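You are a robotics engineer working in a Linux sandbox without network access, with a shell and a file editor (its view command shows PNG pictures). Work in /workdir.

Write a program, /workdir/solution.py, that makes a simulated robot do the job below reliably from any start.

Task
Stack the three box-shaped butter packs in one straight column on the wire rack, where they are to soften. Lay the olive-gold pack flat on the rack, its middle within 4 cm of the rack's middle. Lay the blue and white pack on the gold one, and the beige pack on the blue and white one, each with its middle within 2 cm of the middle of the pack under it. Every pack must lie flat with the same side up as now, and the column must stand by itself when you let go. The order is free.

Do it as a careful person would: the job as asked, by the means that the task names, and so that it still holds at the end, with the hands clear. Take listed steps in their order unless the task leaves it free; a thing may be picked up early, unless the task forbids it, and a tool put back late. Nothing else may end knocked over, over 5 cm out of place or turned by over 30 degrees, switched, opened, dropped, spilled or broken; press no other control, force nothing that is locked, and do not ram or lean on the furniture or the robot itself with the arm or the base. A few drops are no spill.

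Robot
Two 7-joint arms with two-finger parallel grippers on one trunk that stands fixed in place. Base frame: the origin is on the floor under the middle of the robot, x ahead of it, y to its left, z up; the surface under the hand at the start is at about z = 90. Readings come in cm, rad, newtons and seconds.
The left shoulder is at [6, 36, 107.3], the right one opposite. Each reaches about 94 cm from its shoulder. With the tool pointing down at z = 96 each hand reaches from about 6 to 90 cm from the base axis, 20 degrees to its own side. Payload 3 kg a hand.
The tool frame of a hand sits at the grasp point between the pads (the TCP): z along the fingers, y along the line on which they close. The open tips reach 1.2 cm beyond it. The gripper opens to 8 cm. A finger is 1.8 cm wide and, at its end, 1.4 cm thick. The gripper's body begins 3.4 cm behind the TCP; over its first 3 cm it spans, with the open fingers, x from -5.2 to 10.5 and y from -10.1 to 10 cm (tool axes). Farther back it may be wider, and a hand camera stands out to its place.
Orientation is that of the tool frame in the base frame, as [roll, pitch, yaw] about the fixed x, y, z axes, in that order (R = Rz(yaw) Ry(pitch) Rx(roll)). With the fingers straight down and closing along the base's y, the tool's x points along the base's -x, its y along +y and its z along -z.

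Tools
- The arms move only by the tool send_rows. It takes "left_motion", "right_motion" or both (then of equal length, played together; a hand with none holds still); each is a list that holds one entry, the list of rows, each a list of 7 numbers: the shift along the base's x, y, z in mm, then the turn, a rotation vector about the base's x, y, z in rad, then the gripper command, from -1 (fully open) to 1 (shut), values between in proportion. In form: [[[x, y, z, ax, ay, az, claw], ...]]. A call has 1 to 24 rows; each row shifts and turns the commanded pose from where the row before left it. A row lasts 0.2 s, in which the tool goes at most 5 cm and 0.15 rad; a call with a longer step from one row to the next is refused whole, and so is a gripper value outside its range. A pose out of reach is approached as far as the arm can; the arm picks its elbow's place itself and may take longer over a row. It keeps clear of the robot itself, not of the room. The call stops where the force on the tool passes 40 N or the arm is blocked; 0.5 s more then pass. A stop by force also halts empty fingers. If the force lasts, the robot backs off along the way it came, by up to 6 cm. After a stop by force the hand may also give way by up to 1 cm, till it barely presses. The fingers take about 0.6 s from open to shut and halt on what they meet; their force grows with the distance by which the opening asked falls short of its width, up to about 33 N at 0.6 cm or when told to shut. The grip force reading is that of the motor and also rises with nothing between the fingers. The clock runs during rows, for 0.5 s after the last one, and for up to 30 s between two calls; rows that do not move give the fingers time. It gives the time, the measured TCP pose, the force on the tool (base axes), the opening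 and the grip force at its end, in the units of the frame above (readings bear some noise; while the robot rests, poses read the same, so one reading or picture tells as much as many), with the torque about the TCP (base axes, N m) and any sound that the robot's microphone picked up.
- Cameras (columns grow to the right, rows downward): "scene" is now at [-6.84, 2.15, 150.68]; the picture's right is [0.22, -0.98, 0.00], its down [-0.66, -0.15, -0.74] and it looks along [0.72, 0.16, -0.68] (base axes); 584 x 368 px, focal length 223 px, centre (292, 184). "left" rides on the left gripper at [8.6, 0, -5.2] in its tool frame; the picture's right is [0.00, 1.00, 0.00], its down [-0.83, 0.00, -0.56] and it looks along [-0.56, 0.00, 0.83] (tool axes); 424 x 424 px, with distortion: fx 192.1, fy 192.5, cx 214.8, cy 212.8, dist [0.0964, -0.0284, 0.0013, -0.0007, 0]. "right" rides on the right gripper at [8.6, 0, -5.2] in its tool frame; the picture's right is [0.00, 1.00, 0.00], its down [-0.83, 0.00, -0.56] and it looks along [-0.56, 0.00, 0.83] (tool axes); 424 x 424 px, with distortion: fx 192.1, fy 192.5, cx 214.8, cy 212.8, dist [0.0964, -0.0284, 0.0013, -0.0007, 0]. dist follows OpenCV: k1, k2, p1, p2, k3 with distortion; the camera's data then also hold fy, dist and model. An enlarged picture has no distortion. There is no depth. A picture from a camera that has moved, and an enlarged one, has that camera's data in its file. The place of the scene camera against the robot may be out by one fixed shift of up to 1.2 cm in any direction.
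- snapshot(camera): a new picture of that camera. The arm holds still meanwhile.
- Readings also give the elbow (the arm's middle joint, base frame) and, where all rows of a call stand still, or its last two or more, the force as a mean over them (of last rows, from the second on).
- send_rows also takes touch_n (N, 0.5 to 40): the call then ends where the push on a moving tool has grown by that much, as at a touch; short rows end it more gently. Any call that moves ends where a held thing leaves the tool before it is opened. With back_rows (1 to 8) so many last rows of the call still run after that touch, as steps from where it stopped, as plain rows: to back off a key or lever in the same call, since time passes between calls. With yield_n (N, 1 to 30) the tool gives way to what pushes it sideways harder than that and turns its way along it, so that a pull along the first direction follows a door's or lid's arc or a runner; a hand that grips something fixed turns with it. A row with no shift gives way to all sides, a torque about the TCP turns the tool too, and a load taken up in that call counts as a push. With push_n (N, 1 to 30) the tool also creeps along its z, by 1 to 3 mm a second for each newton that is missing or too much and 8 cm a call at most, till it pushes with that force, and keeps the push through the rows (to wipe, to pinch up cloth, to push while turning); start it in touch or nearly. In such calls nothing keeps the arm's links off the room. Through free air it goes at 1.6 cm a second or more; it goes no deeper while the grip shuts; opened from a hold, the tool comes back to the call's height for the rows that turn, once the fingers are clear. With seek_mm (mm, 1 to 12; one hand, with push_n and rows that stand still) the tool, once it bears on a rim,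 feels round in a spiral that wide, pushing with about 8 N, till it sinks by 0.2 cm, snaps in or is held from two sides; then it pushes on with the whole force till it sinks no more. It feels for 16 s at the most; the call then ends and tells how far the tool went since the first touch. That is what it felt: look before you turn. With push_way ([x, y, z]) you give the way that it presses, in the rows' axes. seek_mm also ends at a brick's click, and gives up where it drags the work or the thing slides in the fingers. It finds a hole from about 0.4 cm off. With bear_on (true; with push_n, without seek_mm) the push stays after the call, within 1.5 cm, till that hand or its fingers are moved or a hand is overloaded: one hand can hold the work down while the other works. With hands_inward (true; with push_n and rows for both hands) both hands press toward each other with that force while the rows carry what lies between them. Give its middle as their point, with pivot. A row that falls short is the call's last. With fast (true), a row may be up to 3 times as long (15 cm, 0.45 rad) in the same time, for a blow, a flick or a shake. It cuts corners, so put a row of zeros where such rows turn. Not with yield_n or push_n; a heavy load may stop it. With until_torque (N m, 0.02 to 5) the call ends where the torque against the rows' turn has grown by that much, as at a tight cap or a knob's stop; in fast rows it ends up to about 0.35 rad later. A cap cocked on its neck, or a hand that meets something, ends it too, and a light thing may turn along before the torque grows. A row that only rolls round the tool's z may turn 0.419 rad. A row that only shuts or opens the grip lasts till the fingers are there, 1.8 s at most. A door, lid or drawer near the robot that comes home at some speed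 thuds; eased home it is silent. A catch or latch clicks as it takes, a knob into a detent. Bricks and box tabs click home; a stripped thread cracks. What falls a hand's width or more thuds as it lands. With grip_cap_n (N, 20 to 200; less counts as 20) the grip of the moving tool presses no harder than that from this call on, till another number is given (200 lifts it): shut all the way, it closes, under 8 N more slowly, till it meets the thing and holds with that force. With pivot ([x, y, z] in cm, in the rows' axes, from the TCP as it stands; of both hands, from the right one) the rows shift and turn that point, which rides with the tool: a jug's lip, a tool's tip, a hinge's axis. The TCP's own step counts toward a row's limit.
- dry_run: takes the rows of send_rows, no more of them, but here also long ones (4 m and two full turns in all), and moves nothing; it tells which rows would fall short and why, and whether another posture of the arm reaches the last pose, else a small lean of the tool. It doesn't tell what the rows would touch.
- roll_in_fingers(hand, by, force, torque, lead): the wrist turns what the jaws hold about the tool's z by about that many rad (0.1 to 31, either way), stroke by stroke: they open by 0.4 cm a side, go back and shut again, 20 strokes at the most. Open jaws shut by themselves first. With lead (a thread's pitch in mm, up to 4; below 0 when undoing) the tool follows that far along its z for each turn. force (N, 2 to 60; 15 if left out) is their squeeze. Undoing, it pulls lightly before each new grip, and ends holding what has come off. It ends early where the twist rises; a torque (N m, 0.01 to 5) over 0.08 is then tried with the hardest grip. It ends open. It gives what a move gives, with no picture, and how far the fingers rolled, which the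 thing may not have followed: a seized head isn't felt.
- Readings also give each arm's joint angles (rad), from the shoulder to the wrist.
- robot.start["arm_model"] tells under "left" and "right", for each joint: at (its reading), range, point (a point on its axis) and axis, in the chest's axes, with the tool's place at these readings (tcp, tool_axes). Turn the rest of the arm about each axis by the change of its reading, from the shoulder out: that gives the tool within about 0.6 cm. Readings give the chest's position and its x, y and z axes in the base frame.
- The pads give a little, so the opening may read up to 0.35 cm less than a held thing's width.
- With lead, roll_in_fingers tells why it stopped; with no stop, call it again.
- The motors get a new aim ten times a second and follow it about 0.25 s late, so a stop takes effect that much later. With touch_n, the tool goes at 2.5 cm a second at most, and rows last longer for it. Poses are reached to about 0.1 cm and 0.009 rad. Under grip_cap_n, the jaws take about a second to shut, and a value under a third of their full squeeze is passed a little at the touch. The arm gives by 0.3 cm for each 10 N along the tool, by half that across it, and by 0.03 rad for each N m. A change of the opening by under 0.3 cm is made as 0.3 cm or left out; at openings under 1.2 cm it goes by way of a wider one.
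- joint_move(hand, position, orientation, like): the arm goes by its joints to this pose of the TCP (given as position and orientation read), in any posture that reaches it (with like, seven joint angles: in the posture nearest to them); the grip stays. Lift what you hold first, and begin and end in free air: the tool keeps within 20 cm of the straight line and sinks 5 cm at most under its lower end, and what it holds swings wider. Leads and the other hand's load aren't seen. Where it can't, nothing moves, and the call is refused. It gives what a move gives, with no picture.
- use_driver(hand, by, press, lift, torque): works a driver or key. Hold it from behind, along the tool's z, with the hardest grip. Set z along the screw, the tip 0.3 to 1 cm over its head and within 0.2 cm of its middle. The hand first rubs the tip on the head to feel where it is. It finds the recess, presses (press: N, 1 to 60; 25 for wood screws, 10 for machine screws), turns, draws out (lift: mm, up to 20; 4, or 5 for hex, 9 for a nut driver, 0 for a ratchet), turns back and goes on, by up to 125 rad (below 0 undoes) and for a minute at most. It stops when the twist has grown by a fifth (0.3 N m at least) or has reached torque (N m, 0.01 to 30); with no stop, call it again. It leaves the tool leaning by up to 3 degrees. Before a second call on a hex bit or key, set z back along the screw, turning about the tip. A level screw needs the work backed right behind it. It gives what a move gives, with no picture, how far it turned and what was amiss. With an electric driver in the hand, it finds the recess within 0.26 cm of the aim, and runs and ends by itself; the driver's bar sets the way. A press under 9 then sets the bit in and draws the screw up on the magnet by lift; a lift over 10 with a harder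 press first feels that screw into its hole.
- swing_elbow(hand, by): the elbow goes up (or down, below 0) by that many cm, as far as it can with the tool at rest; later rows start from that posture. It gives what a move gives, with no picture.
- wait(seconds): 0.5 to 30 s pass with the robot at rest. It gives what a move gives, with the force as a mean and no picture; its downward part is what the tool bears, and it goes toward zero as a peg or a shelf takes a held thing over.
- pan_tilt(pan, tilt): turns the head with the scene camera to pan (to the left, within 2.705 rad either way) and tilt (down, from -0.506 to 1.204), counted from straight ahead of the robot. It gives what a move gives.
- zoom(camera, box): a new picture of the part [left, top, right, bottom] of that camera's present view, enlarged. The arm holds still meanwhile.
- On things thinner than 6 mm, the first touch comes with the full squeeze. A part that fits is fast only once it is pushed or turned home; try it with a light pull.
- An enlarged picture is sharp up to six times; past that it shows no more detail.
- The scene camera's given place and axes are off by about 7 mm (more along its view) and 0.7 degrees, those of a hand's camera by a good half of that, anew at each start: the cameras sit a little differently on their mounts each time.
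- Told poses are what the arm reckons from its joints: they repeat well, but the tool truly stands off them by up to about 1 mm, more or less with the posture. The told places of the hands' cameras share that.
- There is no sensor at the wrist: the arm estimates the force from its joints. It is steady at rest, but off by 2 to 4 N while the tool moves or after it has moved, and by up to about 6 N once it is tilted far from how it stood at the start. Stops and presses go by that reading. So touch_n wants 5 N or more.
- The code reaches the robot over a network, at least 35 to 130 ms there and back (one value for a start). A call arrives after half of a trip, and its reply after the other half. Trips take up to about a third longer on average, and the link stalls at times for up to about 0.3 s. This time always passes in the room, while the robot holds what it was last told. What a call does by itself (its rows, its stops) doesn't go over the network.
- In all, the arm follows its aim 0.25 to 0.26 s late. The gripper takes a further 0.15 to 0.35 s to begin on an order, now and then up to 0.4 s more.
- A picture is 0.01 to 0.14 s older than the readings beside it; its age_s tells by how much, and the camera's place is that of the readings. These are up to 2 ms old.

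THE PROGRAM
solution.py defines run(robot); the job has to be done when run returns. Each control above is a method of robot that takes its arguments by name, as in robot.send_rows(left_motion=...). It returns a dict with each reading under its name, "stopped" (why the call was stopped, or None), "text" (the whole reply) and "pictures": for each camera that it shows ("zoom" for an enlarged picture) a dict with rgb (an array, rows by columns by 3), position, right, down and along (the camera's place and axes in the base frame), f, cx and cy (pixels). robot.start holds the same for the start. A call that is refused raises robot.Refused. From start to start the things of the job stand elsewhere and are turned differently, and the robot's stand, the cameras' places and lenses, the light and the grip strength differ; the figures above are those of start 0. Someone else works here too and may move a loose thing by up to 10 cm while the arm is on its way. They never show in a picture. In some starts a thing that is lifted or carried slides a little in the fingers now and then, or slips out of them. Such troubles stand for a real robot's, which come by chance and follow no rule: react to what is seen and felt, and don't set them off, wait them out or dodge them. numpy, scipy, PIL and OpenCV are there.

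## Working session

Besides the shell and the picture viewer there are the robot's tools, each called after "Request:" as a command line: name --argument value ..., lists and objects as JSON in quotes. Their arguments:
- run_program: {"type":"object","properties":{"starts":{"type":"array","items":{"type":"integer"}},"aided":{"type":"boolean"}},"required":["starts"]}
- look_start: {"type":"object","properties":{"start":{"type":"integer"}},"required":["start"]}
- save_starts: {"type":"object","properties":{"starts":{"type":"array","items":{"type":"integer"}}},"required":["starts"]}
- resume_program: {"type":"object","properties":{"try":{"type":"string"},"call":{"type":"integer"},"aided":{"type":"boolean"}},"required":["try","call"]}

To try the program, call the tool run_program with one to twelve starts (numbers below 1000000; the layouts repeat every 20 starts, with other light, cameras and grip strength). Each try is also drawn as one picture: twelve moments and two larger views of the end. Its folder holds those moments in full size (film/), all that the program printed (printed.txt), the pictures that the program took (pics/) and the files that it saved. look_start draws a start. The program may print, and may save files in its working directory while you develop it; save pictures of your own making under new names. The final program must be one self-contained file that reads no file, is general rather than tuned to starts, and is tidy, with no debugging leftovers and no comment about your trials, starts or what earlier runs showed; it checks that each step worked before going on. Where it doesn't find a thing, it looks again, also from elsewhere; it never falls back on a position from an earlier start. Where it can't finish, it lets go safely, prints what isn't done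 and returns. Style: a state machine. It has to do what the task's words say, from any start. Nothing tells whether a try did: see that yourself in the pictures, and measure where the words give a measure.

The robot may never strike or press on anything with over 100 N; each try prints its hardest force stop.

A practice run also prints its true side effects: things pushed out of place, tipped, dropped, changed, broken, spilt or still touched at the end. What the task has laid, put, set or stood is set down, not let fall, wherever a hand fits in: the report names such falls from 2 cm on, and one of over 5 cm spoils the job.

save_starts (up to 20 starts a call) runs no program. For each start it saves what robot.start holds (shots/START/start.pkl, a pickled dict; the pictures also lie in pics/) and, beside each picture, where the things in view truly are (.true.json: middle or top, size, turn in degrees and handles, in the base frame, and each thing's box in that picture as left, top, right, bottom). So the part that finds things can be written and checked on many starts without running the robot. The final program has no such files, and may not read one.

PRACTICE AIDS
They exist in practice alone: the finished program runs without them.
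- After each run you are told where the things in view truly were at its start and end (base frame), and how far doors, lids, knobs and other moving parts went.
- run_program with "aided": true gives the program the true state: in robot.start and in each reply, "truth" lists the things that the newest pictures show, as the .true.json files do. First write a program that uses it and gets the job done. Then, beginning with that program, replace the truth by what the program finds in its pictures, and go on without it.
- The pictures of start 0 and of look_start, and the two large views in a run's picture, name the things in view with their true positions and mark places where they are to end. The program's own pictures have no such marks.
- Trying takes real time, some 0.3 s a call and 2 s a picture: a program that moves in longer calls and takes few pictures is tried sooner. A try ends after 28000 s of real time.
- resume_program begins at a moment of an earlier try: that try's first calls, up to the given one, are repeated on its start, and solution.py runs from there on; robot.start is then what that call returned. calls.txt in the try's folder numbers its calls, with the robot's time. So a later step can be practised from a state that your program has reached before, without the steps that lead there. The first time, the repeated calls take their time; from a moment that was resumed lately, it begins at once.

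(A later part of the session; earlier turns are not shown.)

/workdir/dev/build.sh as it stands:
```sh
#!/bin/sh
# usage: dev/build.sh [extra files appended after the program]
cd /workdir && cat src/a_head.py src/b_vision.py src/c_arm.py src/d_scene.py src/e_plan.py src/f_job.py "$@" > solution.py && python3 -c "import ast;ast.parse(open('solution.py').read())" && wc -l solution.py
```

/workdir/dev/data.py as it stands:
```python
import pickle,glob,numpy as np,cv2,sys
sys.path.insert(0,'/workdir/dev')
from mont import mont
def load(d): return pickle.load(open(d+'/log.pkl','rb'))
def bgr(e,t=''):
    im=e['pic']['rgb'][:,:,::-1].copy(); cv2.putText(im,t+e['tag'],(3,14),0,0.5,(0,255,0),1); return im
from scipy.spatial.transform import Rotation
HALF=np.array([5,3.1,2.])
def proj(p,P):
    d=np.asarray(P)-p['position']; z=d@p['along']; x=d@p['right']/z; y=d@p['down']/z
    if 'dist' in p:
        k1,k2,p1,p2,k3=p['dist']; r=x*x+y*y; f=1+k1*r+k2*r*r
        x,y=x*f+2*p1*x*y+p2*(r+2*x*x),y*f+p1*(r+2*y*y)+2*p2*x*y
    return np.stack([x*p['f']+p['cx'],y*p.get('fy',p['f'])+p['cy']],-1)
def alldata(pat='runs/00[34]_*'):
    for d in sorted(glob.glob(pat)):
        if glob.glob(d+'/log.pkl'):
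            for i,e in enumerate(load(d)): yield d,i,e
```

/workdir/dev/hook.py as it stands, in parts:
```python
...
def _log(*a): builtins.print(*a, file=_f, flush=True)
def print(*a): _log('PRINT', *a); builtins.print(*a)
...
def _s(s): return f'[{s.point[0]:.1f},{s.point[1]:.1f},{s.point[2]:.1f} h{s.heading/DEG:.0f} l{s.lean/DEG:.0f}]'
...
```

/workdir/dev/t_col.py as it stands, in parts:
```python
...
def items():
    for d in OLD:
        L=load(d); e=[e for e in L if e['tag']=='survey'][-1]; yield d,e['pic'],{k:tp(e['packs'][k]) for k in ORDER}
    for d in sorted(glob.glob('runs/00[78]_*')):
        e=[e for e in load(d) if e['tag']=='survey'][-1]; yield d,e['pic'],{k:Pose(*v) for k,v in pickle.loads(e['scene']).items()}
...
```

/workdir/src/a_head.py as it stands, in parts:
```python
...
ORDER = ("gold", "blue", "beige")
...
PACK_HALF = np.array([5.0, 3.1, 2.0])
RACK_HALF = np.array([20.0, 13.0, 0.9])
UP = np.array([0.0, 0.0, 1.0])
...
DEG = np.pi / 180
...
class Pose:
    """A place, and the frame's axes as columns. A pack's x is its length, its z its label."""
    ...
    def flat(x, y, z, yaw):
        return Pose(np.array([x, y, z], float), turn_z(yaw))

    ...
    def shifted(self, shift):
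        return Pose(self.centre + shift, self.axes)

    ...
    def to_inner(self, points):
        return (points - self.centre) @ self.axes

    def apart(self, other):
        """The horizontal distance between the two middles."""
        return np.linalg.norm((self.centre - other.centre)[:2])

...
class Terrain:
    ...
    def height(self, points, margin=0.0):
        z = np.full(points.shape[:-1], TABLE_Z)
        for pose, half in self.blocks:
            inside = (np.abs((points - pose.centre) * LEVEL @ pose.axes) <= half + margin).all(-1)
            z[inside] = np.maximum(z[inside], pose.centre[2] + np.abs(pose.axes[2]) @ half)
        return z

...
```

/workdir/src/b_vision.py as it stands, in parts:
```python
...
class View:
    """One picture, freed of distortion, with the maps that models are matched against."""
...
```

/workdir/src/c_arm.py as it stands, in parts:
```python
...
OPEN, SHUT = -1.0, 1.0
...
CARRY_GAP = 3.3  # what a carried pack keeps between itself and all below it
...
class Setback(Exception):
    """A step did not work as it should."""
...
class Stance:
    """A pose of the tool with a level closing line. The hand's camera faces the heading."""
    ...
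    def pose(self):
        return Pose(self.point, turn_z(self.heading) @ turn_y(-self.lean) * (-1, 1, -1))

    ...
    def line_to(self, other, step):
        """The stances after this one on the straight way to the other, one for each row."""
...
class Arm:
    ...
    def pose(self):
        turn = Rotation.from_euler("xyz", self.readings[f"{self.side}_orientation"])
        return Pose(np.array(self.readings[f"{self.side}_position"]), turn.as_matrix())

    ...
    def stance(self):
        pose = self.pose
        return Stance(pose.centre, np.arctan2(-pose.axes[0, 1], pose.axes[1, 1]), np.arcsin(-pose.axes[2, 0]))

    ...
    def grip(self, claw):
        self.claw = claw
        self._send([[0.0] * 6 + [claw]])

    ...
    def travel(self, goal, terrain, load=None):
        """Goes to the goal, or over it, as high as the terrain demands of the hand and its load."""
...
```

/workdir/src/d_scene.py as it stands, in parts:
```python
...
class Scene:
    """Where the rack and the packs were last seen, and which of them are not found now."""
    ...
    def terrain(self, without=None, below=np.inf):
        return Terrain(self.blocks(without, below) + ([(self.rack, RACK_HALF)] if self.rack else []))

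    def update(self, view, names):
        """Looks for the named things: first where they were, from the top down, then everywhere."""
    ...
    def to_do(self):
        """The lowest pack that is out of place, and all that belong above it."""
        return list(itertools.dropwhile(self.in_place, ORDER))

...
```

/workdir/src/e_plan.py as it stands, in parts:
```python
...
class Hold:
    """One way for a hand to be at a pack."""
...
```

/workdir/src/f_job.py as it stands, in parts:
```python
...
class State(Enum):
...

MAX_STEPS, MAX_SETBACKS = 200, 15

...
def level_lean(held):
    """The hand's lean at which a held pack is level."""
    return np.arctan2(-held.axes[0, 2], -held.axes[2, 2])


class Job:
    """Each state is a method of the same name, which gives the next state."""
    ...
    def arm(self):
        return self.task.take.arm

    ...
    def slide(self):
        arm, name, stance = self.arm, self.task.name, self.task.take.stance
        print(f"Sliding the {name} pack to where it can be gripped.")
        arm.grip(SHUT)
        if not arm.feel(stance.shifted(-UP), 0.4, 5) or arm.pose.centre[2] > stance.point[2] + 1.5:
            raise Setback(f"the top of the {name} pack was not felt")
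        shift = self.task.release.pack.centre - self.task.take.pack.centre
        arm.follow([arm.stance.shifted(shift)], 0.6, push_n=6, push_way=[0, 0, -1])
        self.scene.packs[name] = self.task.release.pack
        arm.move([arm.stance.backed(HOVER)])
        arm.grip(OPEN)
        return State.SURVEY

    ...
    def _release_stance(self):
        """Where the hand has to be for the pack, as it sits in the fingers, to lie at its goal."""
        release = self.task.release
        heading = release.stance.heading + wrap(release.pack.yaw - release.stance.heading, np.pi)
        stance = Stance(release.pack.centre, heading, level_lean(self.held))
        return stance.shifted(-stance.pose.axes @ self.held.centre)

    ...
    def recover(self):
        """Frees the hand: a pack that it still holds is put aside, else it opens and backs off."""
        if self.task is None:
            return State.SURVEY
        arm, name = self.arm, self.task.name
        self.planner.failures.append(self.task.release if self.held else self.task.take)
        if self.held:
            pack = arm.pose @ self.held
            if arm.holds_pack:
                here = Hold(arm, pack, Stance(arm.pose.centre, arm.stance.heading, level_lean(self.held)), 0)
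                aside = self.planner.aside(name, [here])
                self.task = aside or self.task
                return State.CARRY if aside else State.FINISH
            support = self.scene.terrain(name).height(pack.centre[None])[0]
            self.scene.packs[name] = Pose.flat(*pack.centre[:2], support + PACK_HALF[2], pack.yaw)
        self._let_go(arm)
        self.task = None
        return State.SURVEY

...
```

```bash
cd /workdir && cat > dev/t_replay.py <<'E'
from common import *
import sys
def P(p): return f'({p.centre[0]:.1f},{p.centre[1]:.1f},{p.centre[2]:.1f} y{p.yaw/DEG:.0f} t{p.tilt/DEG:.0f})'
def one(d):
    out=[];n=0
    for i,e in enumerate(load(d)):
        if e['tag']!='survey' or not e['scene'] or i<4: continue
        T={k:Pose(*v) for k,v in pickle.loads(e['scene']).items()}
        s=Scene(); s.rack=T['rack']; s.packs={k:T[k] for k in ORDER}; s.missing=set(); before=s.to_do()
        s.update(View(e['pic'],e['shift'],e['turn']),('rack',*ORDER)); n+=1
        if s.to_do()!=before or s.missing: out.append((d,i,before,s.to_do(),s.missing,{k:P(T[k])+'>'+P(s.packs[k]) for k in ORDER}))
    return n,out
if __name__=='__main__':
    R=mp.Pool(2).map(one,sorted(glob.glob(sys.argv[1])))
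    print(sum(r[0] for r in R),'surveys')
    for r in R:
        for o in r[1]: print(*o)
E
time OMP_NUM_THREADS=1 python3 dev/t_replay.py 'runs/00[78]_*'; time OMP_NUM_THREADS=1 python3 dev/t_find.py
```

```text
all moved 244 bad 1
first 88 bad 0
hover 94 bad 3
hover moved 27 bad 0
track 376 bad 0
004_start2 46 hover beige 2.0 (array([-1.8,  0.8,  0. ]), 0)
004_start3 9 all moved gold 3.2 (array([-2.3,  0.3,  2.2]), 0)
004_start5 16 hover blue 1.5 (array([-0.2,  1.5,  0. ]), 0)
006_start11 10 hover blue 1.4 (array([ 1.4, -0.4,  0. ]), 0)multiprocessing.pool.RemoteTraceback: 
"""
Traceback (most recent call last):
  File "/workdir/dev/t_replay.py", line 10, in one
    s.update(View(e['pic'],e['shift'],e['turn']),('rack',*ORDER)); n+=1
                                      ~^^^^^^^^
KeyError: 'turn'
"""

The above exception was the direct cause of the following exception:

Traceback (most recent call last):
  File "/workdir/dev/t_replay.py", line 14, in <module>
    R=mp.Pool(2).map(one,sorted(glob.glob(sys.argv[1])))
KeyError: 'turn'

real	0m21.453s
user	0m39.243s
sys	0m0.950s

real	1m51.400s
user	3m28.913s
sys	0m1.523s
```

```bash
cd /workdir && time OMP_NUM_THREADS=1 python3 dev/t_replay.py 'runs/008_*'
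```

```text
29 surveys
runs/008_start18 27 ['blue', 'beige'] ['beige'] set() {'gold': '(60.6,21.6,93.8 y90 t0)>(60.9,21.4,93.8 y90 t0)', 'blue': '(62.7,25.6,97.8 y24 t0)>(60.9,21.7,97.8 y90 t0)', 'beige': '(57.0,0.0,92.0 y-90 t0)>(56.7,0.3,92.0 y-90 t0)'}
real	0m11.110s
user	0m20.428s
sys	0m0.484s
```

```bash
cd /workdir && dev/build.sh dev/hook.py
```

```text
1155 solution.py
```

Request:
run_program --starts '[101,103,104,105,109,110,112,113,115,116,117,119]'

```text
start 101: the program ran to its end; ended at 92 s after 50 calls; force stops 0; side effects: none; picture: runs/009_start101/film.png
truly, at the start (base frame, cm): butter pack middle [51.0, -10.0, 92.0], turned -90.0 degrees; cooling rack top [60.2, 13.3, 91.8], turned 3.0 degrees; butter pack middle [64.0, -10.0, 92.0], turned -90.0 degrees; butter pack middle [77.0, -10.0, 92.0], turned -90.0 degrees; cooling rack middle [60.2, 13.3, 90.9], turned 3.0 degrees; clear cake box middle [55.2, 41.2, 91.8], turned -60.0 degrees; cake box lid middle [69.1, 49.2, 94.3], turned to 162.0 degrees (shut 0.0, open 162.0); pumpkin cake middle [82.3, 45.3, 92.5]
truly, at the end (base frame, cm): butter pack middle [59.4, 13.1, 93.8], turned -90.0 degrees; cooling rack top [60.2, 13.3, 91.8], turned 3.0 degrees; butter pack middle [59.4, 13.1, 97.8], turned -88.0 degrees; butter pack middle [59.2, 12.7, 101.8], turned -87.0 degrees; clear cake box middle [55.2, 41.2, 91.8], turned -60.0 degrees; cake box lid middle [69.1, 49.2, 94.3], turned to 162.0 degrees (shut 0.0, open 162.0); cooling rack middle [60.2, 13.3, 90.9], turned 3.0 degrees; pumpkin cake middle [82.3, 45.3, 92.5]; paper square middle [83.3, 47.0, 90.1], its own corners [[78.4, 55.8, 90.0], [74.0, 43.9, 90.0], [88.7, 37.8, 90.0], [89.0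, 51.7, 90.5]], 100% lying open
truly, parts that move: cake box lid turns from 0 (shut) to 162 (open) degrees: 162 at the start, 162 to 162 on the way, 162 at the end
The gold pack is set down at x = 59.4, y = 12.9.
The blue pack is set down at x = 59.3, y = 12.6.
The beige pack is set down at x = 59.1, y = 12.5.
The column stands on the rack.

start 103: the program ran to its end; ended at 93 s after 52 calls; force stops 0; side effects: none; picture: runs/009_start103/film.png
truly, at the start (base frame, cm): butter pack middle [46.0, -10.0, 92.0], turned -90.0 degrees; cooling rack top [63.6, 11.0, 91.8], turned 5.0 degrees; butter pack middle [59.0, -10.0, 92.0], turned -90.0 degrees; butter pack middle [72.0, -10.0, 92.0], turned -90.0 degrees; cooling rack middle [63.6, 11.0, 90.9], turned 5.0 degrees; clear cake box middle [50.2, 41.2, 91.8], turned -60.0 degrees
truly, at the end (base frame, cm): butter pack middle [62.2, 10.9, 93.8], turned -91.0 degrees; cooling rack top [63.6, 11.0, 91.8], turned 5.0 degrees; butter pack middle [62.2, 10.9, 97.8], turned -90.0 degrees; butter pack middle [62.3, 10.8, 101.8], turned -90.0 degrees; clear cake box middle [50.2, 41.2, 91.8], turned -60.0 degrees; cake box lid middle [64.0, 49.2, 94.3], turned to 162.0 degrees (shut 0.0, open 162.0); pumpkin cake middle [77.3, 45.3, 92.5]; cooling rack middle [63.6, 11.0, 90.9], turned 5.0 degrees; paper square middle [78.2, 47.1, 90.1], its own corners [[73.4, 55.8, 90.0], [69.0, 43.9, 90.0], [83.7, 37.8, 90.0], [84.0, 51.8, 90.5]], 100% lying open
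truly, parts that move: cake box lid turns from 0 (shut) to 162 (open) degrees: 162 at the start, 162 to 162 on the way, 162 at the end
The gold pack is set down at x = 62.1, y = 10.4.
The blue pack is set down at x = 62.2, y = 10.6.
The beige pack is set down at x = 62.3, y = 10.3.
The column stands on the rack.

start 104: the program ran to its end; ended at 123 s after 62 calls; force stops 0; side effects: none; picture: runs/009_start104/film.png
truly, at the start (base frame, cm): butter pack middle [51.0, -10.0, 92.0], turned -90.0 degrees; cooling rack top [74.4, 15.5, 91.8], turned -174.0 degrees; butter pack middle [64.0, -10.0, 92.0], turned -90.0 degrees; butter pack middle [77.0, -10.0, 92.0], turned -90.0 degrees; cooling rack middle [74.4, 15.5, 90.9], turned -174.0 degrees; clear cake box middle [55.2, 41.2, 91.8], turned -60.0 degrees; cake box lid middle [69.0, 49.2, 94.3], turned to 162.0 degrees (shut 0.0, open 162.0)
truly, at the end (base frame, cm): butter pack middle [73.6, 15.3, 93.8], turned -120.0 degrees; cooling rack top [74.4, 15.5, 91.8], turned -174.0 degrees; butter pack middle [73.6, 15.5, 97.8], turned -120.0 degrees; butter pack middle [73.4, 15.3, 101.8], turned -117.0 degrees; clear cake box middle [55.2, 41.2, 91.8], turned -60.0 degrees; cake box lid middle [69.0, 49.2, 94.3], turned to 162.0 degrees (shut 0.0, open 162.0); cooling rack middle [74.4, 15.5, 90.9], turned -174.0 degrees; pumpkin cake middle [82.3, 45.3, 92.5]; paper square middle [83.2, 47.1, 90.1], its own corners [[78.4, 55.8, 90.0], [74.0, 43.9, 90.0], [88.7, 37.8, 90.0], [89.0, 51.8, 90.5]], 100% lying open
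truly, parts that move: cake box lid turns from 0 (shut) to 162 (open) degrees: 162 at the start, 162 to 162 on the way, 162 at the end
The gold pack is set down at x = 73.5, y = 15.3.
Sliding the blue pack to where it can be gripped.
The blue pack is set down at x = 73.6, y = 15.5.
The beige pack is set down at x = 73.7, y = 15.8.
The column stands on the rack.

start 105: the program ran to its end; ended at 98 s after 58 calls; force stops 0; side effects: none; picture: runs/009_start105/film.png
truly, at the start (base frame, cm): butter pack middle [51.0, -10.0, 92.0], turned -90.0 degrees; cooling rack top [69.7, 13.8, 91.8], turned 173.0 degrees; butter pack middle [64.0, -10.0, 92.0], turned -90.0 degrees; butter pack middle [77.0, -10.0, 92.0], turned -90.0 degrees; cooling rack middle [69.7, 13.8, 90.9], turned 173.0 degrees; clear cake box middle [55.2, 41.2, 91.8], turned -60.0 degrees; cake box lid middle [69.0, 49.2, 94.3], turned to 162.0 degrees (shut 0.0, open 162.0); pumpkin cake middle [82.3, 45.3, 92.5]
truly, at the end (base frame, cm): butter pack middle [68.9, 14.0, 93.8], turned -92.0 degrees; cooling rack top [69.7, 13.8, 91.8], turned 173.0 degrees; butter pack middle [68.9, 14.1, 97.8], turned -92.0 degrees; butter pack middle [69.1, 13.9, 101.8], turned -92.0 degrees; clear cake box middle [55.2, 41.2, 91.8], turned -60.0 degrees; cake box lid middle [69.0, 49.2, 94.3], turned to 162.0 degrees (shut 0.0, open 162.0); cooling rack middle [69.7, 13.8, 90.9], turned 173.0 degrees; pumpkin cake middle [82.3, 45.3, 92.5]; paper square middle [83.2, 47.1, 90.1], its own corners [[78.4, 55.8, 90.0], [74.0, 43.9, 90.0], [88.7, 37.8, 90.0], [89.0, 51.8, 90.5]], 100% lying open
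truly, parts that move: cake box lid turns from 0 (shut) to 162 (open) degrees: 162 at the start, 162 to 162 on the way, 162 at the end
The gold pack is set down at x = 68.9, y = 13.8.
The blue pack is set down at x = 68.9, y = 13.9.
The beige pack is set down at x = 69.1, y = 13.1.
The column stands on the rack.

start 109: the program ran to its end; ended at 226 s after 130 calls; force stops 0; side effects: none; picture: runs/009_start109/film.png
truly, at the start (base frame, cm): butter pack middle [51.0, -10.0, 92.0], turned -90.0 degrees; cooling rack top [63.0, 15.6, 91.8], turned -5.0 degrees; butter pack middle [64.0, -10.0, 92.0], turned -90.0 degrees; butter pack middle [77.0, -10.0, 92.0], turned -90.0 degrees; cooling rack middle [63.0, 15.6, 90.9], turned -5.0 degrees; clear cake box middle [55.2, 41.2, 91.8], turned -60.0 degrees; cake box lid middle [69.0, 49.2, 94.3], turned to 162.0 degrees (shut 0.0, open 162.0)
truly, at the end (base frame, cm): butter pack middle [61.9, 15.1, 93.8], turned -100.0 degrees; butter pack middle [62.0, 15.1, 97.8], turned -99.0 degrees; butter pack middle [61.9, 15.0, 101.8], turned -98.0 degrees; clear cake box middle [55.2, 41.2, 91.8], turned -60.0 degrees; cake box lid middle [69.0, 49.2, 94.3], turned to 162.0 degrees (shut 0.0, open 162.0); cooling rack middle [63.0, 15.6, 90.9], turned -5.0 degrees; pumpkin cake middle [82.3, 45.3, 92.5]; paper square middle [83.2, 47.1, 90.1], its own corners [[78.4, 55.8, 90.0], [74.0, 43.9, 90.0], [88.7, 37.8, 90.0], [89.0, 51.8, 90.5]], 100% lying open
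truly, parts that move: cake box lid turns from 0 (shut) to 162 (open) degrees: 162 at the start, 162 to 162 on the way, 162 at the end
carry: stopped in row 6 (right hand): the held thing left the tool; the commanded pose is now the measured one
The gold pack is set down at x = 61.8, y = 14.7.
carry: stopped in row 5 (right hand): the held thing left the tool; the commanded pose is now the measured one
carry: stopped in row 5 (left hand): the held thing left the tool; the commanded pose is now the measured one
The blue pack is set down at x = 61.9, y = 14.5.
carry: stopped in row 8 (right hand): the held thing left the tool; the commanded pose is now the measured one
carry: stopped in row 5 (right hand): the held thing left the tool; the commanded pose is now the measured one
carry: stopped in row 6 (left hand): the held thing left the tool; the commanded pose is now the measured one
carry: stopped in row 6 (left hand): the held thing left the tool; the commanded pose is now the measured one
The beige pack is set down at x = 61.9, y = 14.6.
The column stands on the rack.

start 110: the program ran to its end; ended at 128 s after 70 calls; force stops 0; side effects: none; picture: runs/009_start110/film.png
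truly, at the start (base frame, cm): butter pack middle [51.0, -10.0, 92.0], turned -90.0 degrees; cooling rack top [67.5, 13.6, 91.8], turned 169.0 degrees; butter pack middle [64.0, -10.0, 92.0], turned -90.0 degrees; butter pack middle [77.0, -10.0, 92.0], turned -90.0 degrees; cooling rack middle [67.5, 13.6, 90.9], turned 169.0 degrees; clear cake box middle [55.2, 41.2, 91.8], turned -60.0 degrees; cake box lid middle [69.1, 49.2, 94.3], turned to 162.0 degrees (shut 0.0, open 162.0); pumpkin cake middle [82.3, 45.3, 92.5]
truly, at the end (base frame, cm): butter pack middle [67.4, 14.1, 93.8], turned -101.0 degrees; cooling rack top [67.5, 13.6, 91.8], turned 169.0 degrees; butter pack middle [67.4, 14.1, 97.8], turned -101.0 degrees; butter pack middle [67.3, 13.9, 101.8], turned -100.0 degrees; clear cake box middle [55.2, 41.2, 91.8], turned -60.0 degrees; cake box lid middle [69.1, 49.2, 94.3], turned to 162.0 degrees (shut 0.0, open 162.0); cooling rack middle [67.5, 13.6, 90.9], turned 169.0 degrees; pumpkin cake middle [82.3, 45.3, 92.5]; paper square middle [83.3, 47.0, 90.1], its own corners [[78.4, 55.8, 90.0], [74.0, 43.9, 90.0], [88.7, 37.8, 90.0], [89.0, 51.7, 90.5]], 100% lying open
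truly, parts that move: cake box lid turns from 0 (shut) to 162 (open) degrees: 162 at the start, 162 to 162 on the way, 162 at the end
grasp: the fingers met something on their way round the gold pack
Sliding the gold pack to where it can be gripped.
The gold pack is set down at x = 67.3, y = 13.7.
The blue pack is set down at x = 67.3, y = 13.7.
The beige pack is set down at x = 67.4, y = 14.2.
The column stands on the rack.

start 112: the program ran to its end; ended at 90 s after 50 calls; force stops 0; side effects: none; picture: runs/009_start112/film.png
truly, at the start (base frame, cm): butter pack middle [51.0, -10.0, 92.0], turned -90.0 degrees; cooling rack top [70.9, 15.5, 91.8], turned -7.0 degrees; butter pack middle [64.0, -10.0, 92.0], turned -90.0 degrees; butter pack middle [77.0, -10.0, 92.0], turned -90.0 degrees; cooling rack middle [70.9, 15.5, 90.9], turned -7.0 degrees; clear cake box middle [55.2, 41.2, 91.8], turned -60.0 degrees; cake box lid middle [69.1, 49.2, 94.3], turned to 162.0 degrees (shut 0.0, open 162.0); pumpkin cake middle [82.3, 45.3, 92.5]
truly, at the end (base frame, cm): butter pack middle [70.1, 15.9, 93.8], turned -111.0 degrees; butter pack middle [70.2, 16.1, 97.8], turned -111.0 degrees; butter pack middle [70.2, 15.9, 101.8], turned -111.0 degrees; clear cake box middle [55.2, 41.2, 91.8], turned -60.0 degrees; cake box lid middle [69.1, 49.2, 94.3], turned to 162.0 degrees (shut 0.0, open 162.0); cooling rack middle [70.9, 15.5, 90.9], turned -7.0 degrees; pumpkin cake middle [82.3, 45.3, 92.5]; paper square middle [83.3, 47.0, 90.1], its own corners [[78.4, 55.8, 90.0], [74.0, 43.9, 90.0], [88.7, 37.8, 90.0], [89.0, 51.7, 90.5]], 100% lying open
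truly, parts that move: cake box lid turns from 0 (shut) to 162 (open) degrees: 162 at the start, 162 to 162 on the way, 162 at the end
The gold pack is set down at x = 70.3, y = 16.4.
The blue pack is set down at x = 70.4, y = 16.7.
The beige pack is set down at x = 70.3, y = 16.2.
The column stands on the rack.

start 113: the program ran to its end; ended at 107 s after 64 calls; force stops 0; side effects: none; picture: runs/009_start113/film.png
truly, at the start (base frame, cm): butter pack middle [51.0, -15.0, 92.0], turned -90.0 degrees; cooling rack top [62.6, 8.0, 91.8], turned 2.0 degrees; butter pack middle [64.0, -15.0, 92.0], turned -90.0 degrees; butter pack middle [77.0, -15.0, 92.0], turned -90.0 degrees; cooling rack middle [62.6, 8.0, 90.9], turned 2.0 degrees; clear cake box middle [55.2, 36.2, 91.8], turned -60.0 degrees; cake box lid middle [69.0, 44.2, 94.3], turned to 162.0 degrees (shut 0.0, open 162.0)
truly, at the end (base frame, cm): butter pack middle [62.5, 8.2, 93.8], turned -89.0 degrees; cooling rack top [62.6, 8.0, 91.8], turned 2.0 degrees; butter pack middle [62.4, 8.3, 97.8], turned -90.0 degrees; butter pack middle [62.5, 8.1, 101.8], turned -90.0 degrees; clear cake box middle [55.2, 36.2, 91.8], turned -60.0 degrees; cake box lid middle [69.0, 44.2, 94.3], turned to 162.0 degrees (shut 0.0, open 162.0); cooling rack middle [62.6, 8.0, 90.9], turned 2.0 degrees; pumpkin cake middle [82.3, 40.3, 92.5]; paper square middle [83.2, 42.1, 90.1], its own corners [[78.4, 50.8, 90.0], [74.0, 38.9, 90.0], [88.7, 32.8, 90.0], [89.0, 46.8, 90.5]], 100% lying open
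truly, parts that move: cake box lid turns from 0 (shut) to 162 (open) degrees: 162 at the start, 162 to 162 on the way, 162 at the end
The gold pack is set down at x = 62.6, y = 8.7.
carry: stopped in row 4 (right hand): the held thing left the tool; the commanded pose is now the measured one
The blue pack is set down at x = 62.4, y = 8.2.
The beige pack is set down at x = 62.6, y = 8.8.
The column stands on the rack.

start 115: the program ran to its end; ended at 122 s after 65 calls; force stops 0; side effects: none; picture: runs/009_start115/film.png
truly, at the start (base frame, cm): butter pack middle [51.0, -10.0, 92.0], turned -90.0 degrees; cooling rack top [71.4, 11.1, 91.8], turned 2.0 degrees; butter pack middle [64.0, -10.0, 92.0], turned -90.0 degrees; butter pack middle [77.0, -10.0, 92.0], turned -90.0 degrees; cooling rack middle [71.4, 11.1, 90.9], turned 2.0 degrees; clear cake box middle [55.2, 41.2, 91.8], turned -60.0 degrees; cake box lid middle [69.1, 49.2, 94.3], turned to 162.0 degrees (shut 0.0, open 162.0); pumpkin cake middle [82.3, 45.3, 92.5]; paper square middle [83.3, 47.0, 90.1], its own corners [[78.4, 55.8, 90.0], [74.0, 43.9, 90.0], [88.7, 37.8, 90.0], [89.0, 51.7, 90.5]], 100% lying open
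truly, at the end (base frame, cm): butter pack middle [71.2, 11.2, 93.8], turned -100.0 degrees; cooling rack top [71.4, 11.1, 91.8], turned 2.0 degrees; butter pack middle [71.2, 11.3, 97.8], turned -101.0 degrees; butter pack middle [71.2, 11.2, 101.8], turned -100.0 degrees; clear cake box middle [55.2, 41.2, 91.8], turned -60.0 degrees; cake box lid middle [69.1, 49.2, 94.3], turned to 162.0 degrees (shut 0.0, open 162.0); pumpkin cake middle [82.3, 45.3, 92.5]; cooling rack middle [71.4, 11.1, 90.9], turned 2.0 degrees; paper square middle [83.3, 47.0, 90.1], its own corners [[78.4, 55.8, 90.0], [74.0, 43.9, 90.0], [88.7, 37.8, 90.0], [89.0, 51.7, 90.5]], 100% lying open
truly, parts that move: cake box lid turns from 0 (shut) to 162 (open) degrees: 162 at the start, 162 to 162 on the way, 162 at the end
carry: stopped in row 6 (left hand): the held thing left the tool; the commanded pose is now the measured one
The gold pack is set down at x = 71.2, y = 11.2.
grasp: the fingers met something on their way round the blue pack
The blue pack is set down at x = 71.3, y = 11.5.
The beige pack is set down at x = 71.2, y = 11.1.
The column stands on the rack.

start 116: the program ran to its end; ended at 133 s after 72 calls; force stops 0; side effects: none; picture: runs/009_start116/film.png
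truly, at the start (base frame, cm): butter pack middle [56.0, -10.0, 92.0], turned -90.0 degrees; cooling rack top [73.6, 12.7, 91.8], turned -176.0 degrees; butter pack middle [69.0, -10.0, 92.0], turned -90.0 degrees; butter pack middle [82.0, -10.0, 92.0], turned -90.0 degrees; cooling rack middle [73.6, 12.7, 90.9], turned -176.0 degrees; clear cake box middle [60.2, 41.2, 91.8], turned -60.0 degrees
truly, at the end (base frame, cm): butter pack middle [73.0, 11.9, 93.8], turned -111.0 degrees; cooling rack top [73.6, 12.7, 91.8], turned -176.0 degrees; butter pack middle [73.0, 12.0, 97.8], turned -111.0 degrees; butter pack middle [72.9, 11.9, 101.8], turned -110.0 degrees; clear cake box middle [60.2, 41.2, 91.8], turned -60.0 degrees; cake box lid middle [74.0, 49.2, 94.3], turned to 162.0 degrees (shut 0.0, open 162.0); cooling rack middle [73.6, 12.7, 90.9], turned -176.0 degrees
truly, parts that move: cake box lid turns from 0 (shut) to 162 (open) degrees: 162 at the start, 162 to 162 on the way, 162 at the end
The gold pack is set down at x = 73.2, y = 12.5.
carry: stopped in row 5 (left hand): the held thing left the tool; the commanded pose is now the measured one
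The blue pack is set down at x = 73.3, y = 12.9.
carry: stopped in row 5 (right hand): the held thing left the tool; the commanded pose is now the measured one
The beige pack is set down at x = 73.1, y = 12.4.
The column stands on the rack.

start 117: the program ran to its end; ended at 93 s after 54 calls; force stops 0; side effects: none; picture: runs/009_start117/film.png
truly, at the start (base frame, cm): butter pack middle [56.0, -10.0, 92.0], turned -90.0 degrees; cooling rack top [74.0, 13.5, 91.8], turned 7.0 degrees; butter pack middle [69.0, -10.0, 92.0], turned -90.0 degrees; butter pack middle [82.0, -10.0, 92.0], turned -90.0 degrees; clear cake box middle [60.2, 41.2, 91.8], turned -60.0 degrees; cooling rack middle [74.0, 13.5, 90.9], turned 7.0 degrees; cake box lid middle [74.0, 49.2, 94.3], turned to 162.0 degrees (shut 0.0, open 162.0)
truly, at the end (base frame, cm): butter pack middle [73.5, 12.7, 93.8], turned -120.0 degrees; cooling rack top [74.0, 13.5, 91.8], turned 7.0 degrees; butter pack middle [73.6, 12.8, 97.8], turned -121.0 degrees; butter pack middle [73.4, 12.6, 101.8], turned -120.0 degrees; clear cake box middle [60.2, 41.2, 91.8], turned -60.0 degrees; cake box lid middle [74.0, 49.2, 94.3], turned to 162.0 degrees (shut 0.0, open 162.0); cooling rack middle [74.0, 13.5, 90.9], turned 7.0 degrees
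truly, parts that move: cake box lid turns from 0 (shut) to 162 (open) degrees: 162 at the start, 162 to 162 on the way, 162 at the end
The gold pack is set down at x = 73.7, y = 12.8.
The blue pack is set down at x = 73.8, y = 13.1.
The beige pack is set down at x = 73.0, y = 12.0.
The column stands on the rack.

start 119: the program ran to its end; ended at 90 s after 50 calls; force stops 0; side effects: none; picture: runs/009_start119/film.png
truly, at the start (base frame, cm): butter pack middle [51.0, -10.0, 92.0], turned -90.0 degrees; cooling rack top [66.4, 14.7, 91.8], turned 0.0 degrees; butter pack middle [64.0, -10.0, 92.0], turned -90.0 degrees; butter pack middle [77.0, -10.0, 92.0], turned -90.0 degrees; cooling rack middle [66.4, 14.7, 90.9], turned 0.0 degrees; clear cake box middle [55.2, 41.2, 91.8], turned -60.0 degrees; cake box lid middle [69.1, 49.2, 94.3], turned to 162.0 degrees (shut 0.0, open 162.0); pumpkin cake middle [82.3, 45.3, 92.5]
truly, at the end (base frame, cm): butter pack middle [65.9, 14.1, 93.8], turned -90.0 degrees; cooling rack top [66.4, 14.7, 91.8], turned 0.0 degrees; butter pack middle [66.0, 14.2, 97.8], turned -90.0 degrees; butter pack middle [65.8, 13.9, 101.8], turned -85.0 degrees; clear cake box middle [55.2, 41.2, 91.8], turned -60.0 degrees; cake box lid middle [69.1, 49.2, 94.3], turned to 162.0 degrees (shut 0.0, open 162.0); cooling rack middle [66.4, 14.7, 90.9], turned 0.0 degrees; pumpkin cake middle [82.3, 45.3, 92.5]; paper square middle [83.3, 47.0, 90.1], its own corners [[78.4, 55.8, 90.0], [74.0, 43.9, 90.0], [88.7, 37.8, 90.0], [89.0, 51.7, 90.5]], 100% lying open
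truly, parts that move: cake box lid turns from 0 (shut) to 162 (open) degrees: 162 at the start, 162 to 162 on the way, 162 at the end
The gold pack is set down at x = 65.8, y = 13.7.
The blue pack is set down at x = 66.0, y = 13.8.
The beige pack is set down at x = 65.8, y = 13.6.
The column stands on the rack.
```

```bash
cd /workdir && for s in 104 110; do echo == $s; grep -v "fit \|   pic\|cpu" runs/009_start$s/log.txt | cut -c1-215 | grep -B14 -A12 "Sliding" | sed 's/stopped in row/row/; s/the force on the tool changed by as much as was asked; the commanded pose now li/TOUCH/; s/ turn \[.*//' ; done; echo == 115;  grep -v "fit \|   pic\|cpu" runs/009_start115/log.txt | cut -c1-215 | grep -B7 -A7 "met something"| sed 's/stopped in row/row/; s/the force on the tool changed by as much as was asked; the commanded pose now li/TOUCH/; s/ turn \[.*//'
```

```text
== 104
    {'gold': '(73.2,15.3,93.8 y-119 t0)', 'blue': '(64.2,-10.1,92.0 y91 t0)', 'beige': '(77.5,-10.1,92.0 y90 t0)'} rack (73.5,15.3,90.9 y-174 t0)
  39.9 PLAN
    blue left [64.2,-10.1,92.3 h-89 l0] -> [73.2,15.3,98.1 h-119 l0] onto gold slides False cost 1.14
  39.9 APPROACH
    {'gold': '(73.2,15.3,93.8 y-119 t0)', 'blue': '(67.0,-12.1,92.0 y92 t0)', 'beige': '(77.5,-10.1,92.0 y90 t0)'} rack (73.5,15.3,90.9 y-174 t0)
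  44.8 PLAN
    blue left [67.0,-12.1,92.3 h-88 l0] -> [73.2,15.3,98.1 h-119 l0] onto gold slides False cost 1.70
  44.8 APPROACH
    {'gold': '(73.2,15.3,93.8 y-119 t0)', 'blue': '(69.1,-13.6,92.0 y92 t0)', 'beige': '(77.5,-10.1,92.0 y90 t0)'} rack (73.5,15.3,90.9 y-174 t0)
  46.4 PLAN
    blue right [67.8,-14.4,95.2 h20 l0] -> [64.3,-16.4,95.2 h20 l0] onto None slides True cost 0.44
  46.4 APPROACH
    {'gold': '(73.2,15.3,93.8 y-119 t0)', 'blue': '(69.3,-14.0,92.0 y91 t0)', 'beige': '(77.5,-10.1,92.0 y90 t0)'} rack (73.5,15.3,90.9 y-174 t0)
  54.4 SLIDE
PRINT Sliding the blue pack to where it can be gripped.
    send [68.0,-14.6,95.2 h18 l-0] {'touch_n': 5} row 22 (right hand): the force on the tool changed by as much as was asked; the commanded pose now  F [-1.1, -0.4, 1.2] op 0.0
    send [64.6,-16.7,95.2 h18 l0] {'push_n': 6, 'push_way': [0, 0, -1]} None F [2.3, 1.9, 7.1] op 0.0
  65.9 SURVEY
    {'gold': '(73.2,15.3,93.8 y-119 t0)', 'blue': '(67.5,-15.1,92.0 y90 t0)', 'beige': '(77.6,-10.1,92.0 y92 t0)'} rack (73.5,15.3,90.9 y-174 t0)
  68.7 PLAN
    blue left [67.5,-15.1,93.4 h-90 l10] -> [73.2,15.3,98.4 h-119 l10] onto gold slides False cost 2.57
  68.7 APPROACH
    {'gold': '(73.2,15.3,93.8 y-119 t0)', 'blue': '(67.2,-14.9,92.0 y92 t0)', 'beige': '(77.6,-10.1,92.0 y92 t0)'} rack (73.5,15.3,90.9 y-174 t0)
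  73.8 GRASP
    send [67.2,-14.9,93.3 h-88 l10] {'touch_n': 8} None F [-0.1, 2.2, 1.4] op 8.0
    held [0.17 0.   1.33] 10.1 cam [ 0.66 -0.   -0.97] goal (73.2,15.3,97.8 y-119 t0)
  80.0 CARRY
== 110
    gold left [50.7,-10.4,92.3 h-89 l0] -> [67.3,13.6,94.1 h-100 l0] onto None slides False cost 0.43
  18.9 APPROACH
    {'gold': '(50.7,-10.4,92.0 y91 t0)', 'blue': '(64.4,-9.8,92.0 y90 t0)', 'beige': '(77.1,-9.7,92.0 y89 t0)'} rack (67.3,13.6,90.9 y169 t0)
  20.1 GRASP
    send [50.7,-10.4,95.2 h-89 l0] {'touch_n': 8} row 12 (left hand): the force on the tool changed by as much as was asked; the commanded pose now l F [0.3, -0.3, -0.3] op 7.99
PRINT grasp: the fingers met something on their way round the gold pack
  23.5 RECOVER
  25.4 SURVEY
    {'gold': '(56.5,-7.6,92.0 y88 t0)', 'blue': '(64.2,-9.9,92.0 y91 t0)', 'beige': '(77.2,-9.7,92.0 y88 t0)'} rack (67.3,13.7,90.9 y169 t0)
  29.4 PLAN
    gold right [55.7,-8.9,95.2 h-16 l0] -> [51.7,-15.8,95.2 h-16 l0] onto None slides True cost 0.47
  29.4 APPROACH
    {'gold': '(56.4,-7.8,92.0 y88 t0)', 'blue': '(64.2,-9.9,92.0 y91 t0)', 'beige': '(77.2,-9.7,92.0 y88 t0)'} rack (67.3,13.7,90.9 y169 t0)
  33.9 SLIDE
PRINT Sliding the gold pack to where it can be gripped.
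    send [55.8,-9.2,95.2 h-16 l0] {'touch_n': 5} row 21 (right hand): the force on the tool changed by as much as was asked; the commanded pose now  F [-0.5, -0.3, -0.4] op 0.0
    send [51.7,-15.8,95.2 h-16 l0] {'push_n': 6, 'push_way': [0, 0, -1]} None F [3.4, 3.3, 7.8] op 0.0
  47.2 SURVEY
    {'gold': '(52.5,-14.1,92.0 y87 t0)', 'blue': '(64.3,-9.8,92.0 y90 t0)', 'beige': '(77.1,-9.7,92.0 y89 t0)'} rack (67.3,13.7,90.9 y169 t0)
  49.8 PLAN
    gold left [52.5,-14.1,92.3 h-93 l0] -> [67.3,13.7,94.1 h-100 l0] onto None slides False cost 1.08
  49.8 APPROACH
    {'gold': '(51.7,-14.9,92.0 y88 t0)', 'blue': '(64.3,-9.8,92.0 y90 t0)', 'beige': '(77.1,-9.7,92.0 y89 t0)'} rack (67.3,13.7,90.9 y169 t0)
  55.0 PLAN
    gold left [51.7,-14.9,92.3 h-92 l0] -> [67.3,13.7,94.1 h-100 l0] onto None slides False cost 0.45
  55.0 APPROACH
    {'gold': '(51.7,-14.9,92.0 y89 t0)', 'blue': '(64.3,-9.8,92.0 y90 t0)', 'beige': '(77.1,-9.7,92.0 y89 t0)'} rack (67.3,13.7,90.9 y169 t0)
== 115
    {'gold': '(71.6,11.6,93.8 y-99 t0)', 'blue': '(64.1,-9.9,92.0 y90 t0)', 'beige': '(77.3,-10.0,92.0 y88 t0)'} rack (71.3,11.2,90.9 y1 t0)
  57.5 PLAN
    blue left [64.1,-9.9,92.3 h-90 l0] -> [71.6,11.6,98.1 h-99 l0] onto gold slides False cost 0.99
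  57.5 APPROACH
    {'gold': '(71.6,11.6,93.8 y-99 t0)', 'blue': '(63.9,-9.8,92.0 y90 t0)', 'beige': '(77.3,-10.0,92.0 y88 t0)'} rack (71.3,11.2,90.9 y1 t0)
  62.3 GRASP
    send [64.0,-9.9,95.2 h-90 l0] {'touch_n': 8} row 12 (left hand): the force on the tool changed by as much as was asked; the commanded pose now l F [-0.7, 1.6, 1.2] op 7.98
PRINT grasp: the fingers met something on their way round the blue pack
  65.6 RECOVER
  67.8 SURVEY
    {'gold': '(71.6,11.6,93.8 y-99 t0)', 'blue': '(58.0,-9.5,92.0 y88 t0)', 'beige': '(77.4,-10.0,92.0 y89 t0)'} rack (71.3,11.2,90.9 y1 t0)
  72.0 PLAN
    blue left [58.0,-9.5,92.3 h-92 l0] -> [71.6,11.6,98.1 h-99 l0] onto gold slides False cost 0.99
  72.0 APPROACH
    {'gold': '(71.6,11.6,93.8 y-99 t0)', 'blue': '(58.0,-9.4,92.0 y88 t0)', 'beige': '(77.4,-10.0,92.0 y89 t0)'} rack (71.3,11.2,90.9 y1 t0)
```

```bash
cd /workdir && grep -h "left the tool" runs/00[89]_*/log.txt | grep send | sed 's/stopped in//; s/: the held.* F/ F/' | cut -c1-120; sed -n 1,14p runs/009_start109/calls.txt | cut -c1-250
```

```text
    send [65.0,7.5,99.9 h-90 l0] {}  row 11 (left hand) F [-0.4, -2.3, -0.1] op 1.2
    send [73.7,5.0,99.3 h89 l20] {}  row 11 (right hand) F [-2.6, 0.0, 0.9] op 1.23
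    send [56.8,0.9,99.0 h-91 l10] {}  row 4 (left hand) F [-0.7, -2.3, -0.7] op 1.79
    send [56.0,1.3,99.6 h-90 l0] {}  row 7 (left hand) F [-0.5, 0.7, 1.1] op 2.91
    send [65.3,-0.4,98.2 h-87 l1] {}  row 5 (left hand) F [-0.5, -0.1, -0.4] op 4.2
    send [65.8,-0.6,98.6 h-88 l10] {}  row 5 (left hand) F [-0.5, 0.2, 1.8] op 0.0
    send [64.2,-2.3,97.5 h-90 l1] {}  row 4 (left hand) F [0.4, 0.3, -1.6] op 1.18
    send [56.4,-3.6,97.7 h-89 l10] {}  row 5 (left hand) F [0.2, -0.3, -2.2] op 1.33
    send [53.5,-5.2,98.6 h88 l0] {}  row 6 (right hand) F [-2.2, -0.5, -0.5] op 3.98
    send [63.8,-7.3,96.2 h89 l-0] {}  row 5 (right hand) F [-0.5, -0.8, -0.7] op 1.57
    send [63.9,-6.4,97.3 h-91 l-0] {}  row 5 (left hand) F [3.0, -1.0, 0.1] op 0.0
    send [72.7,-3.6,98.1 h87 l10] {}  row 8 (right hand) F [-1.2, -1.0, 0.0] op 0.93
    send [73.3,-4.9,98.2 h87 l20] {}  row 5 (right hand) F [-2.4, -1.1, -0.6] op 2.88
    send [72.9,-3.4,98.1 h-91 l20] {}  row 6 (left hand) F [1.4, -0.6, -1.7] op 4.83
    send [73.0,-3.4,97.7 h-90 l10] {}  row 6 (left hand) F [3.2, -0.8, -1.7] op 0.0
    send [63.8,-11.7,97.2 h90 l-0] {}  row 4 (right hand) F [-0.1, -0.4, 0.2] op 0.0
    send [54.4,-6.0,98.5 h-89 l0] {}  row 6 (left hand) F [0.8, 0.5, 0.5] op 1.2
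    send [69.4,-5.9,97.4 h-93 l-0] {}  row 5 (left hand) F [0.1, -0.3, -0.4] op 4.14
    send [81.0,-6.7,99.3 h85 l20] {}  row 5 (right hand) F [0.3, -3.8, -0.3] op 0.0
1 1.2 s pan_tilt
2 1.2 s snapshot
3 3.2 s send_rows
4 4.5 s send_rows
5 4.6 s zoom
6 9.1 s send_rows
7 9.1 s snapshot
8 12.1 s send_rows
9 12.1 s zoom
10 16.4 s send_rows
11 16.4 s snapshot
12 20.4 s send_rows
13 20.4 s snapshot
14 22.2 s send_rows
```

```bash
cd /workdir && cat > dev/t_slip.py <<'E'
import glob,re,pickle,sys
for d in sorted(sum((glob.glob(p) for p in sys.argv[1:]),[])):
    L=open(d+'/log.txt').read().split('\n'); out=[]
    P=pickle.load(open(d+'/log.pkl','rb')); gf=[round(max(v[k+'_grip_force'] for k,v in e['r'].items())) for e in P if e['tag']=='align']
    for i,l in enumerate(L):
        m=re.match(r'\s+(gold|blue|beige) (left|right) ',l)
        if m: who=m.group(1)[:2]+m.group(2)[0].upper()
        if l.endswith('CARRY') and 'held' in L[i-1]:
            h=re.findall(r'-?\d+\.\d*',L[i-1]); out.append(f"{who}{float(h[3]):.0f}{'*' if 'left the tool' in L[i+1] else ''}")
    print(d[5:],gf,' '.join(out))
E
python3 dev/t_slip.py 'runs/00[789]_*'
```

```text
007_start0 [33, 33, 33, 33] goL-0 blL10 beR20 beL0* beL0* beL10* beL20
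007_start8 [33, 33, 33] goL-0 blR0 beR10
008_start11 [36, 36, 36, 36, 36] goL-0 blL-0 blL-0 beR20 beR20
008_start14 [20, 20, 20] goR0 blL0 beR10
008_start18 [42, 42, 42, 42, 41] goL0 blL0* blL10 beR20* beL10 beL10 beL10* beL20
008_start2 [26, 25, 25] goL0* goL0 blL0* blL10* blL20 beL20
008_start6 [26, 26, 26] goL-0 blL0* blL10* blR10 beR20
008_start7 [44, 44, 44] goL0 blL0 beR20
009_start101 [24, 24, 24] goR-0 blR-0 beR-0
009_start103 [33, 33, 33] goR0 blR0 beR-0
009_start104 [21, 21, 21] goL0 blL10 beR20
009_start105 [24, 24, 24, 24] goL-0 blL-0 beR20 beR20
009_start109 [33, 34, 33] goR0* goR0 blR0* blL0* blR10 beR10* beR20* beL20* beL10* beR0
009_start110 [40, 40, 40] goL0 blL0 beR20
009_start112 [30, 30, 29] goL0 blL0 beR20
009_start113 [39, 38, 39] goR-0 blR-0* blL-0 beR10
009_start115 [34, 34, 34] goL0* goL0 blL-0 beR20
009_start116 [32, 32, 32] goL0 blL-0* blL10 beR20* beR20
009_start117 [41, 41, 41] goL-0 blL-0 beR20
009_start119 [40, 40, 40] goL0 blL0 beR10
```

```bash
cd /workdir && python3 - <<'E'
def sub(f,a,b):
    s=open(f).read(); assert s.count(a)==1,(f,a,s.count(a)); open(f,'w').write(s.replace(a,b))
sub('src/f_job.py','MAX_STEPS, MAX_SETBACKS = 200, 15','MAX_STEPS, MAX_SETBACKS = 300, 25')
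sub('src/f_job.py','push_n=6','push_n=8')
sub('src/f_job.py','''        self.planner.failures.append(self.task.release if self.held else self.task.take)
        if self.held:
            pack = arm.pose @ self.held
            if arm.holds_pack:
                here = Hold(arm, pack, Stance(arm.pose.centre, arm.stance.heading, level_lean(self.held)), 0)
                aside = self.planner.aside(name, [here])
                self.task = aside or self.task
                return State.CARRY if aside else State.FINISH
            support = self.scene.terrain(name).height(pack.centre[None])[0]
            self.scene.packs[name] = Pose.flat(*pack.centre[:2], support + PACK_HALF[2], pack.yaw)
''','''        if self.held is None:
            self.planner.failures.append(self.task.take)
        elif arm.holds_pack:
            self.planner.failures.append(self.task.release)
            level = Stance(arm.pose.centre, arm.stance.heading, level_lean(self.held))
            aside = self.planner.aside(name, [Hold(arm, arm.pose @ self.held, level, 0)])
            self.task = aside or self.task
            return State.CARRY if aside else State.FINISH
        else:
            pack = arm.pose @ self.held
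            support = self.scene.terrain(name).height(pack.centre[None])[0]
            self.scene.packs[name] = Pose.flat(*pack.centre[:2], support + PACK_HALF[2], pack.yaw)
''')
E
cat > dev/inject.py <<'E'


# ---- fault injection (not part of the final program)
_carry = Job.carry
_done = set()
MODE = __MODE__
def _inj(self):
    t = self.task
    rng = np.random.default_rng(int(self.robot.start['pictures']['scene']['rgb'].sum()) + len(_done))
    mode = MODE.get(t.name)
    if t.name not in _done and mode and (t.onto or t.name == 'gold'):
        _done.add(t.name)
        rel = self._release_stance().shifted(CARRY_GAP * UP)
        line = self.arm.stance.line_to(rel, 0.2)
        packs = [s.pose @ self.held for s in line]
        if mode == 'rim':
            d = rng.uniform(0.5, 4)
            out = np.array([(np.abs(self.scene.rack.to_inner(p.centre)) - RACK_HALF)[:2].max() for p in packs])
        else:
            d = rng.uniform(*mode)
            out = np.array([p.apart(t.release.pack) for p in packs])
        s = line[int(np.argmin(np.abs(out - d)))]
        self.arm.travel(s, self.scene.terrain(t.name), self.held)
        if self.arm.holds_pack:
            self.arm.grip(OPEN); self.arm.grip(SHUT) if 0 else None
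            self.arm.claw = OPEN
            _log('INJECT', t.name, mode, round(d, 1), _s(self.arm.stance))
        raise Setback('injected drop')
    return _carry(self)
Job.carry = _inj
E
sed "s/__MODE__/dict(gold='rim', blue='rim', beige='rim')/" dev/inject.py > dev/inj_now.py && dev/build.sh dev/hook.py dev/inj_now.py
```

```text
1187 solution.py
```

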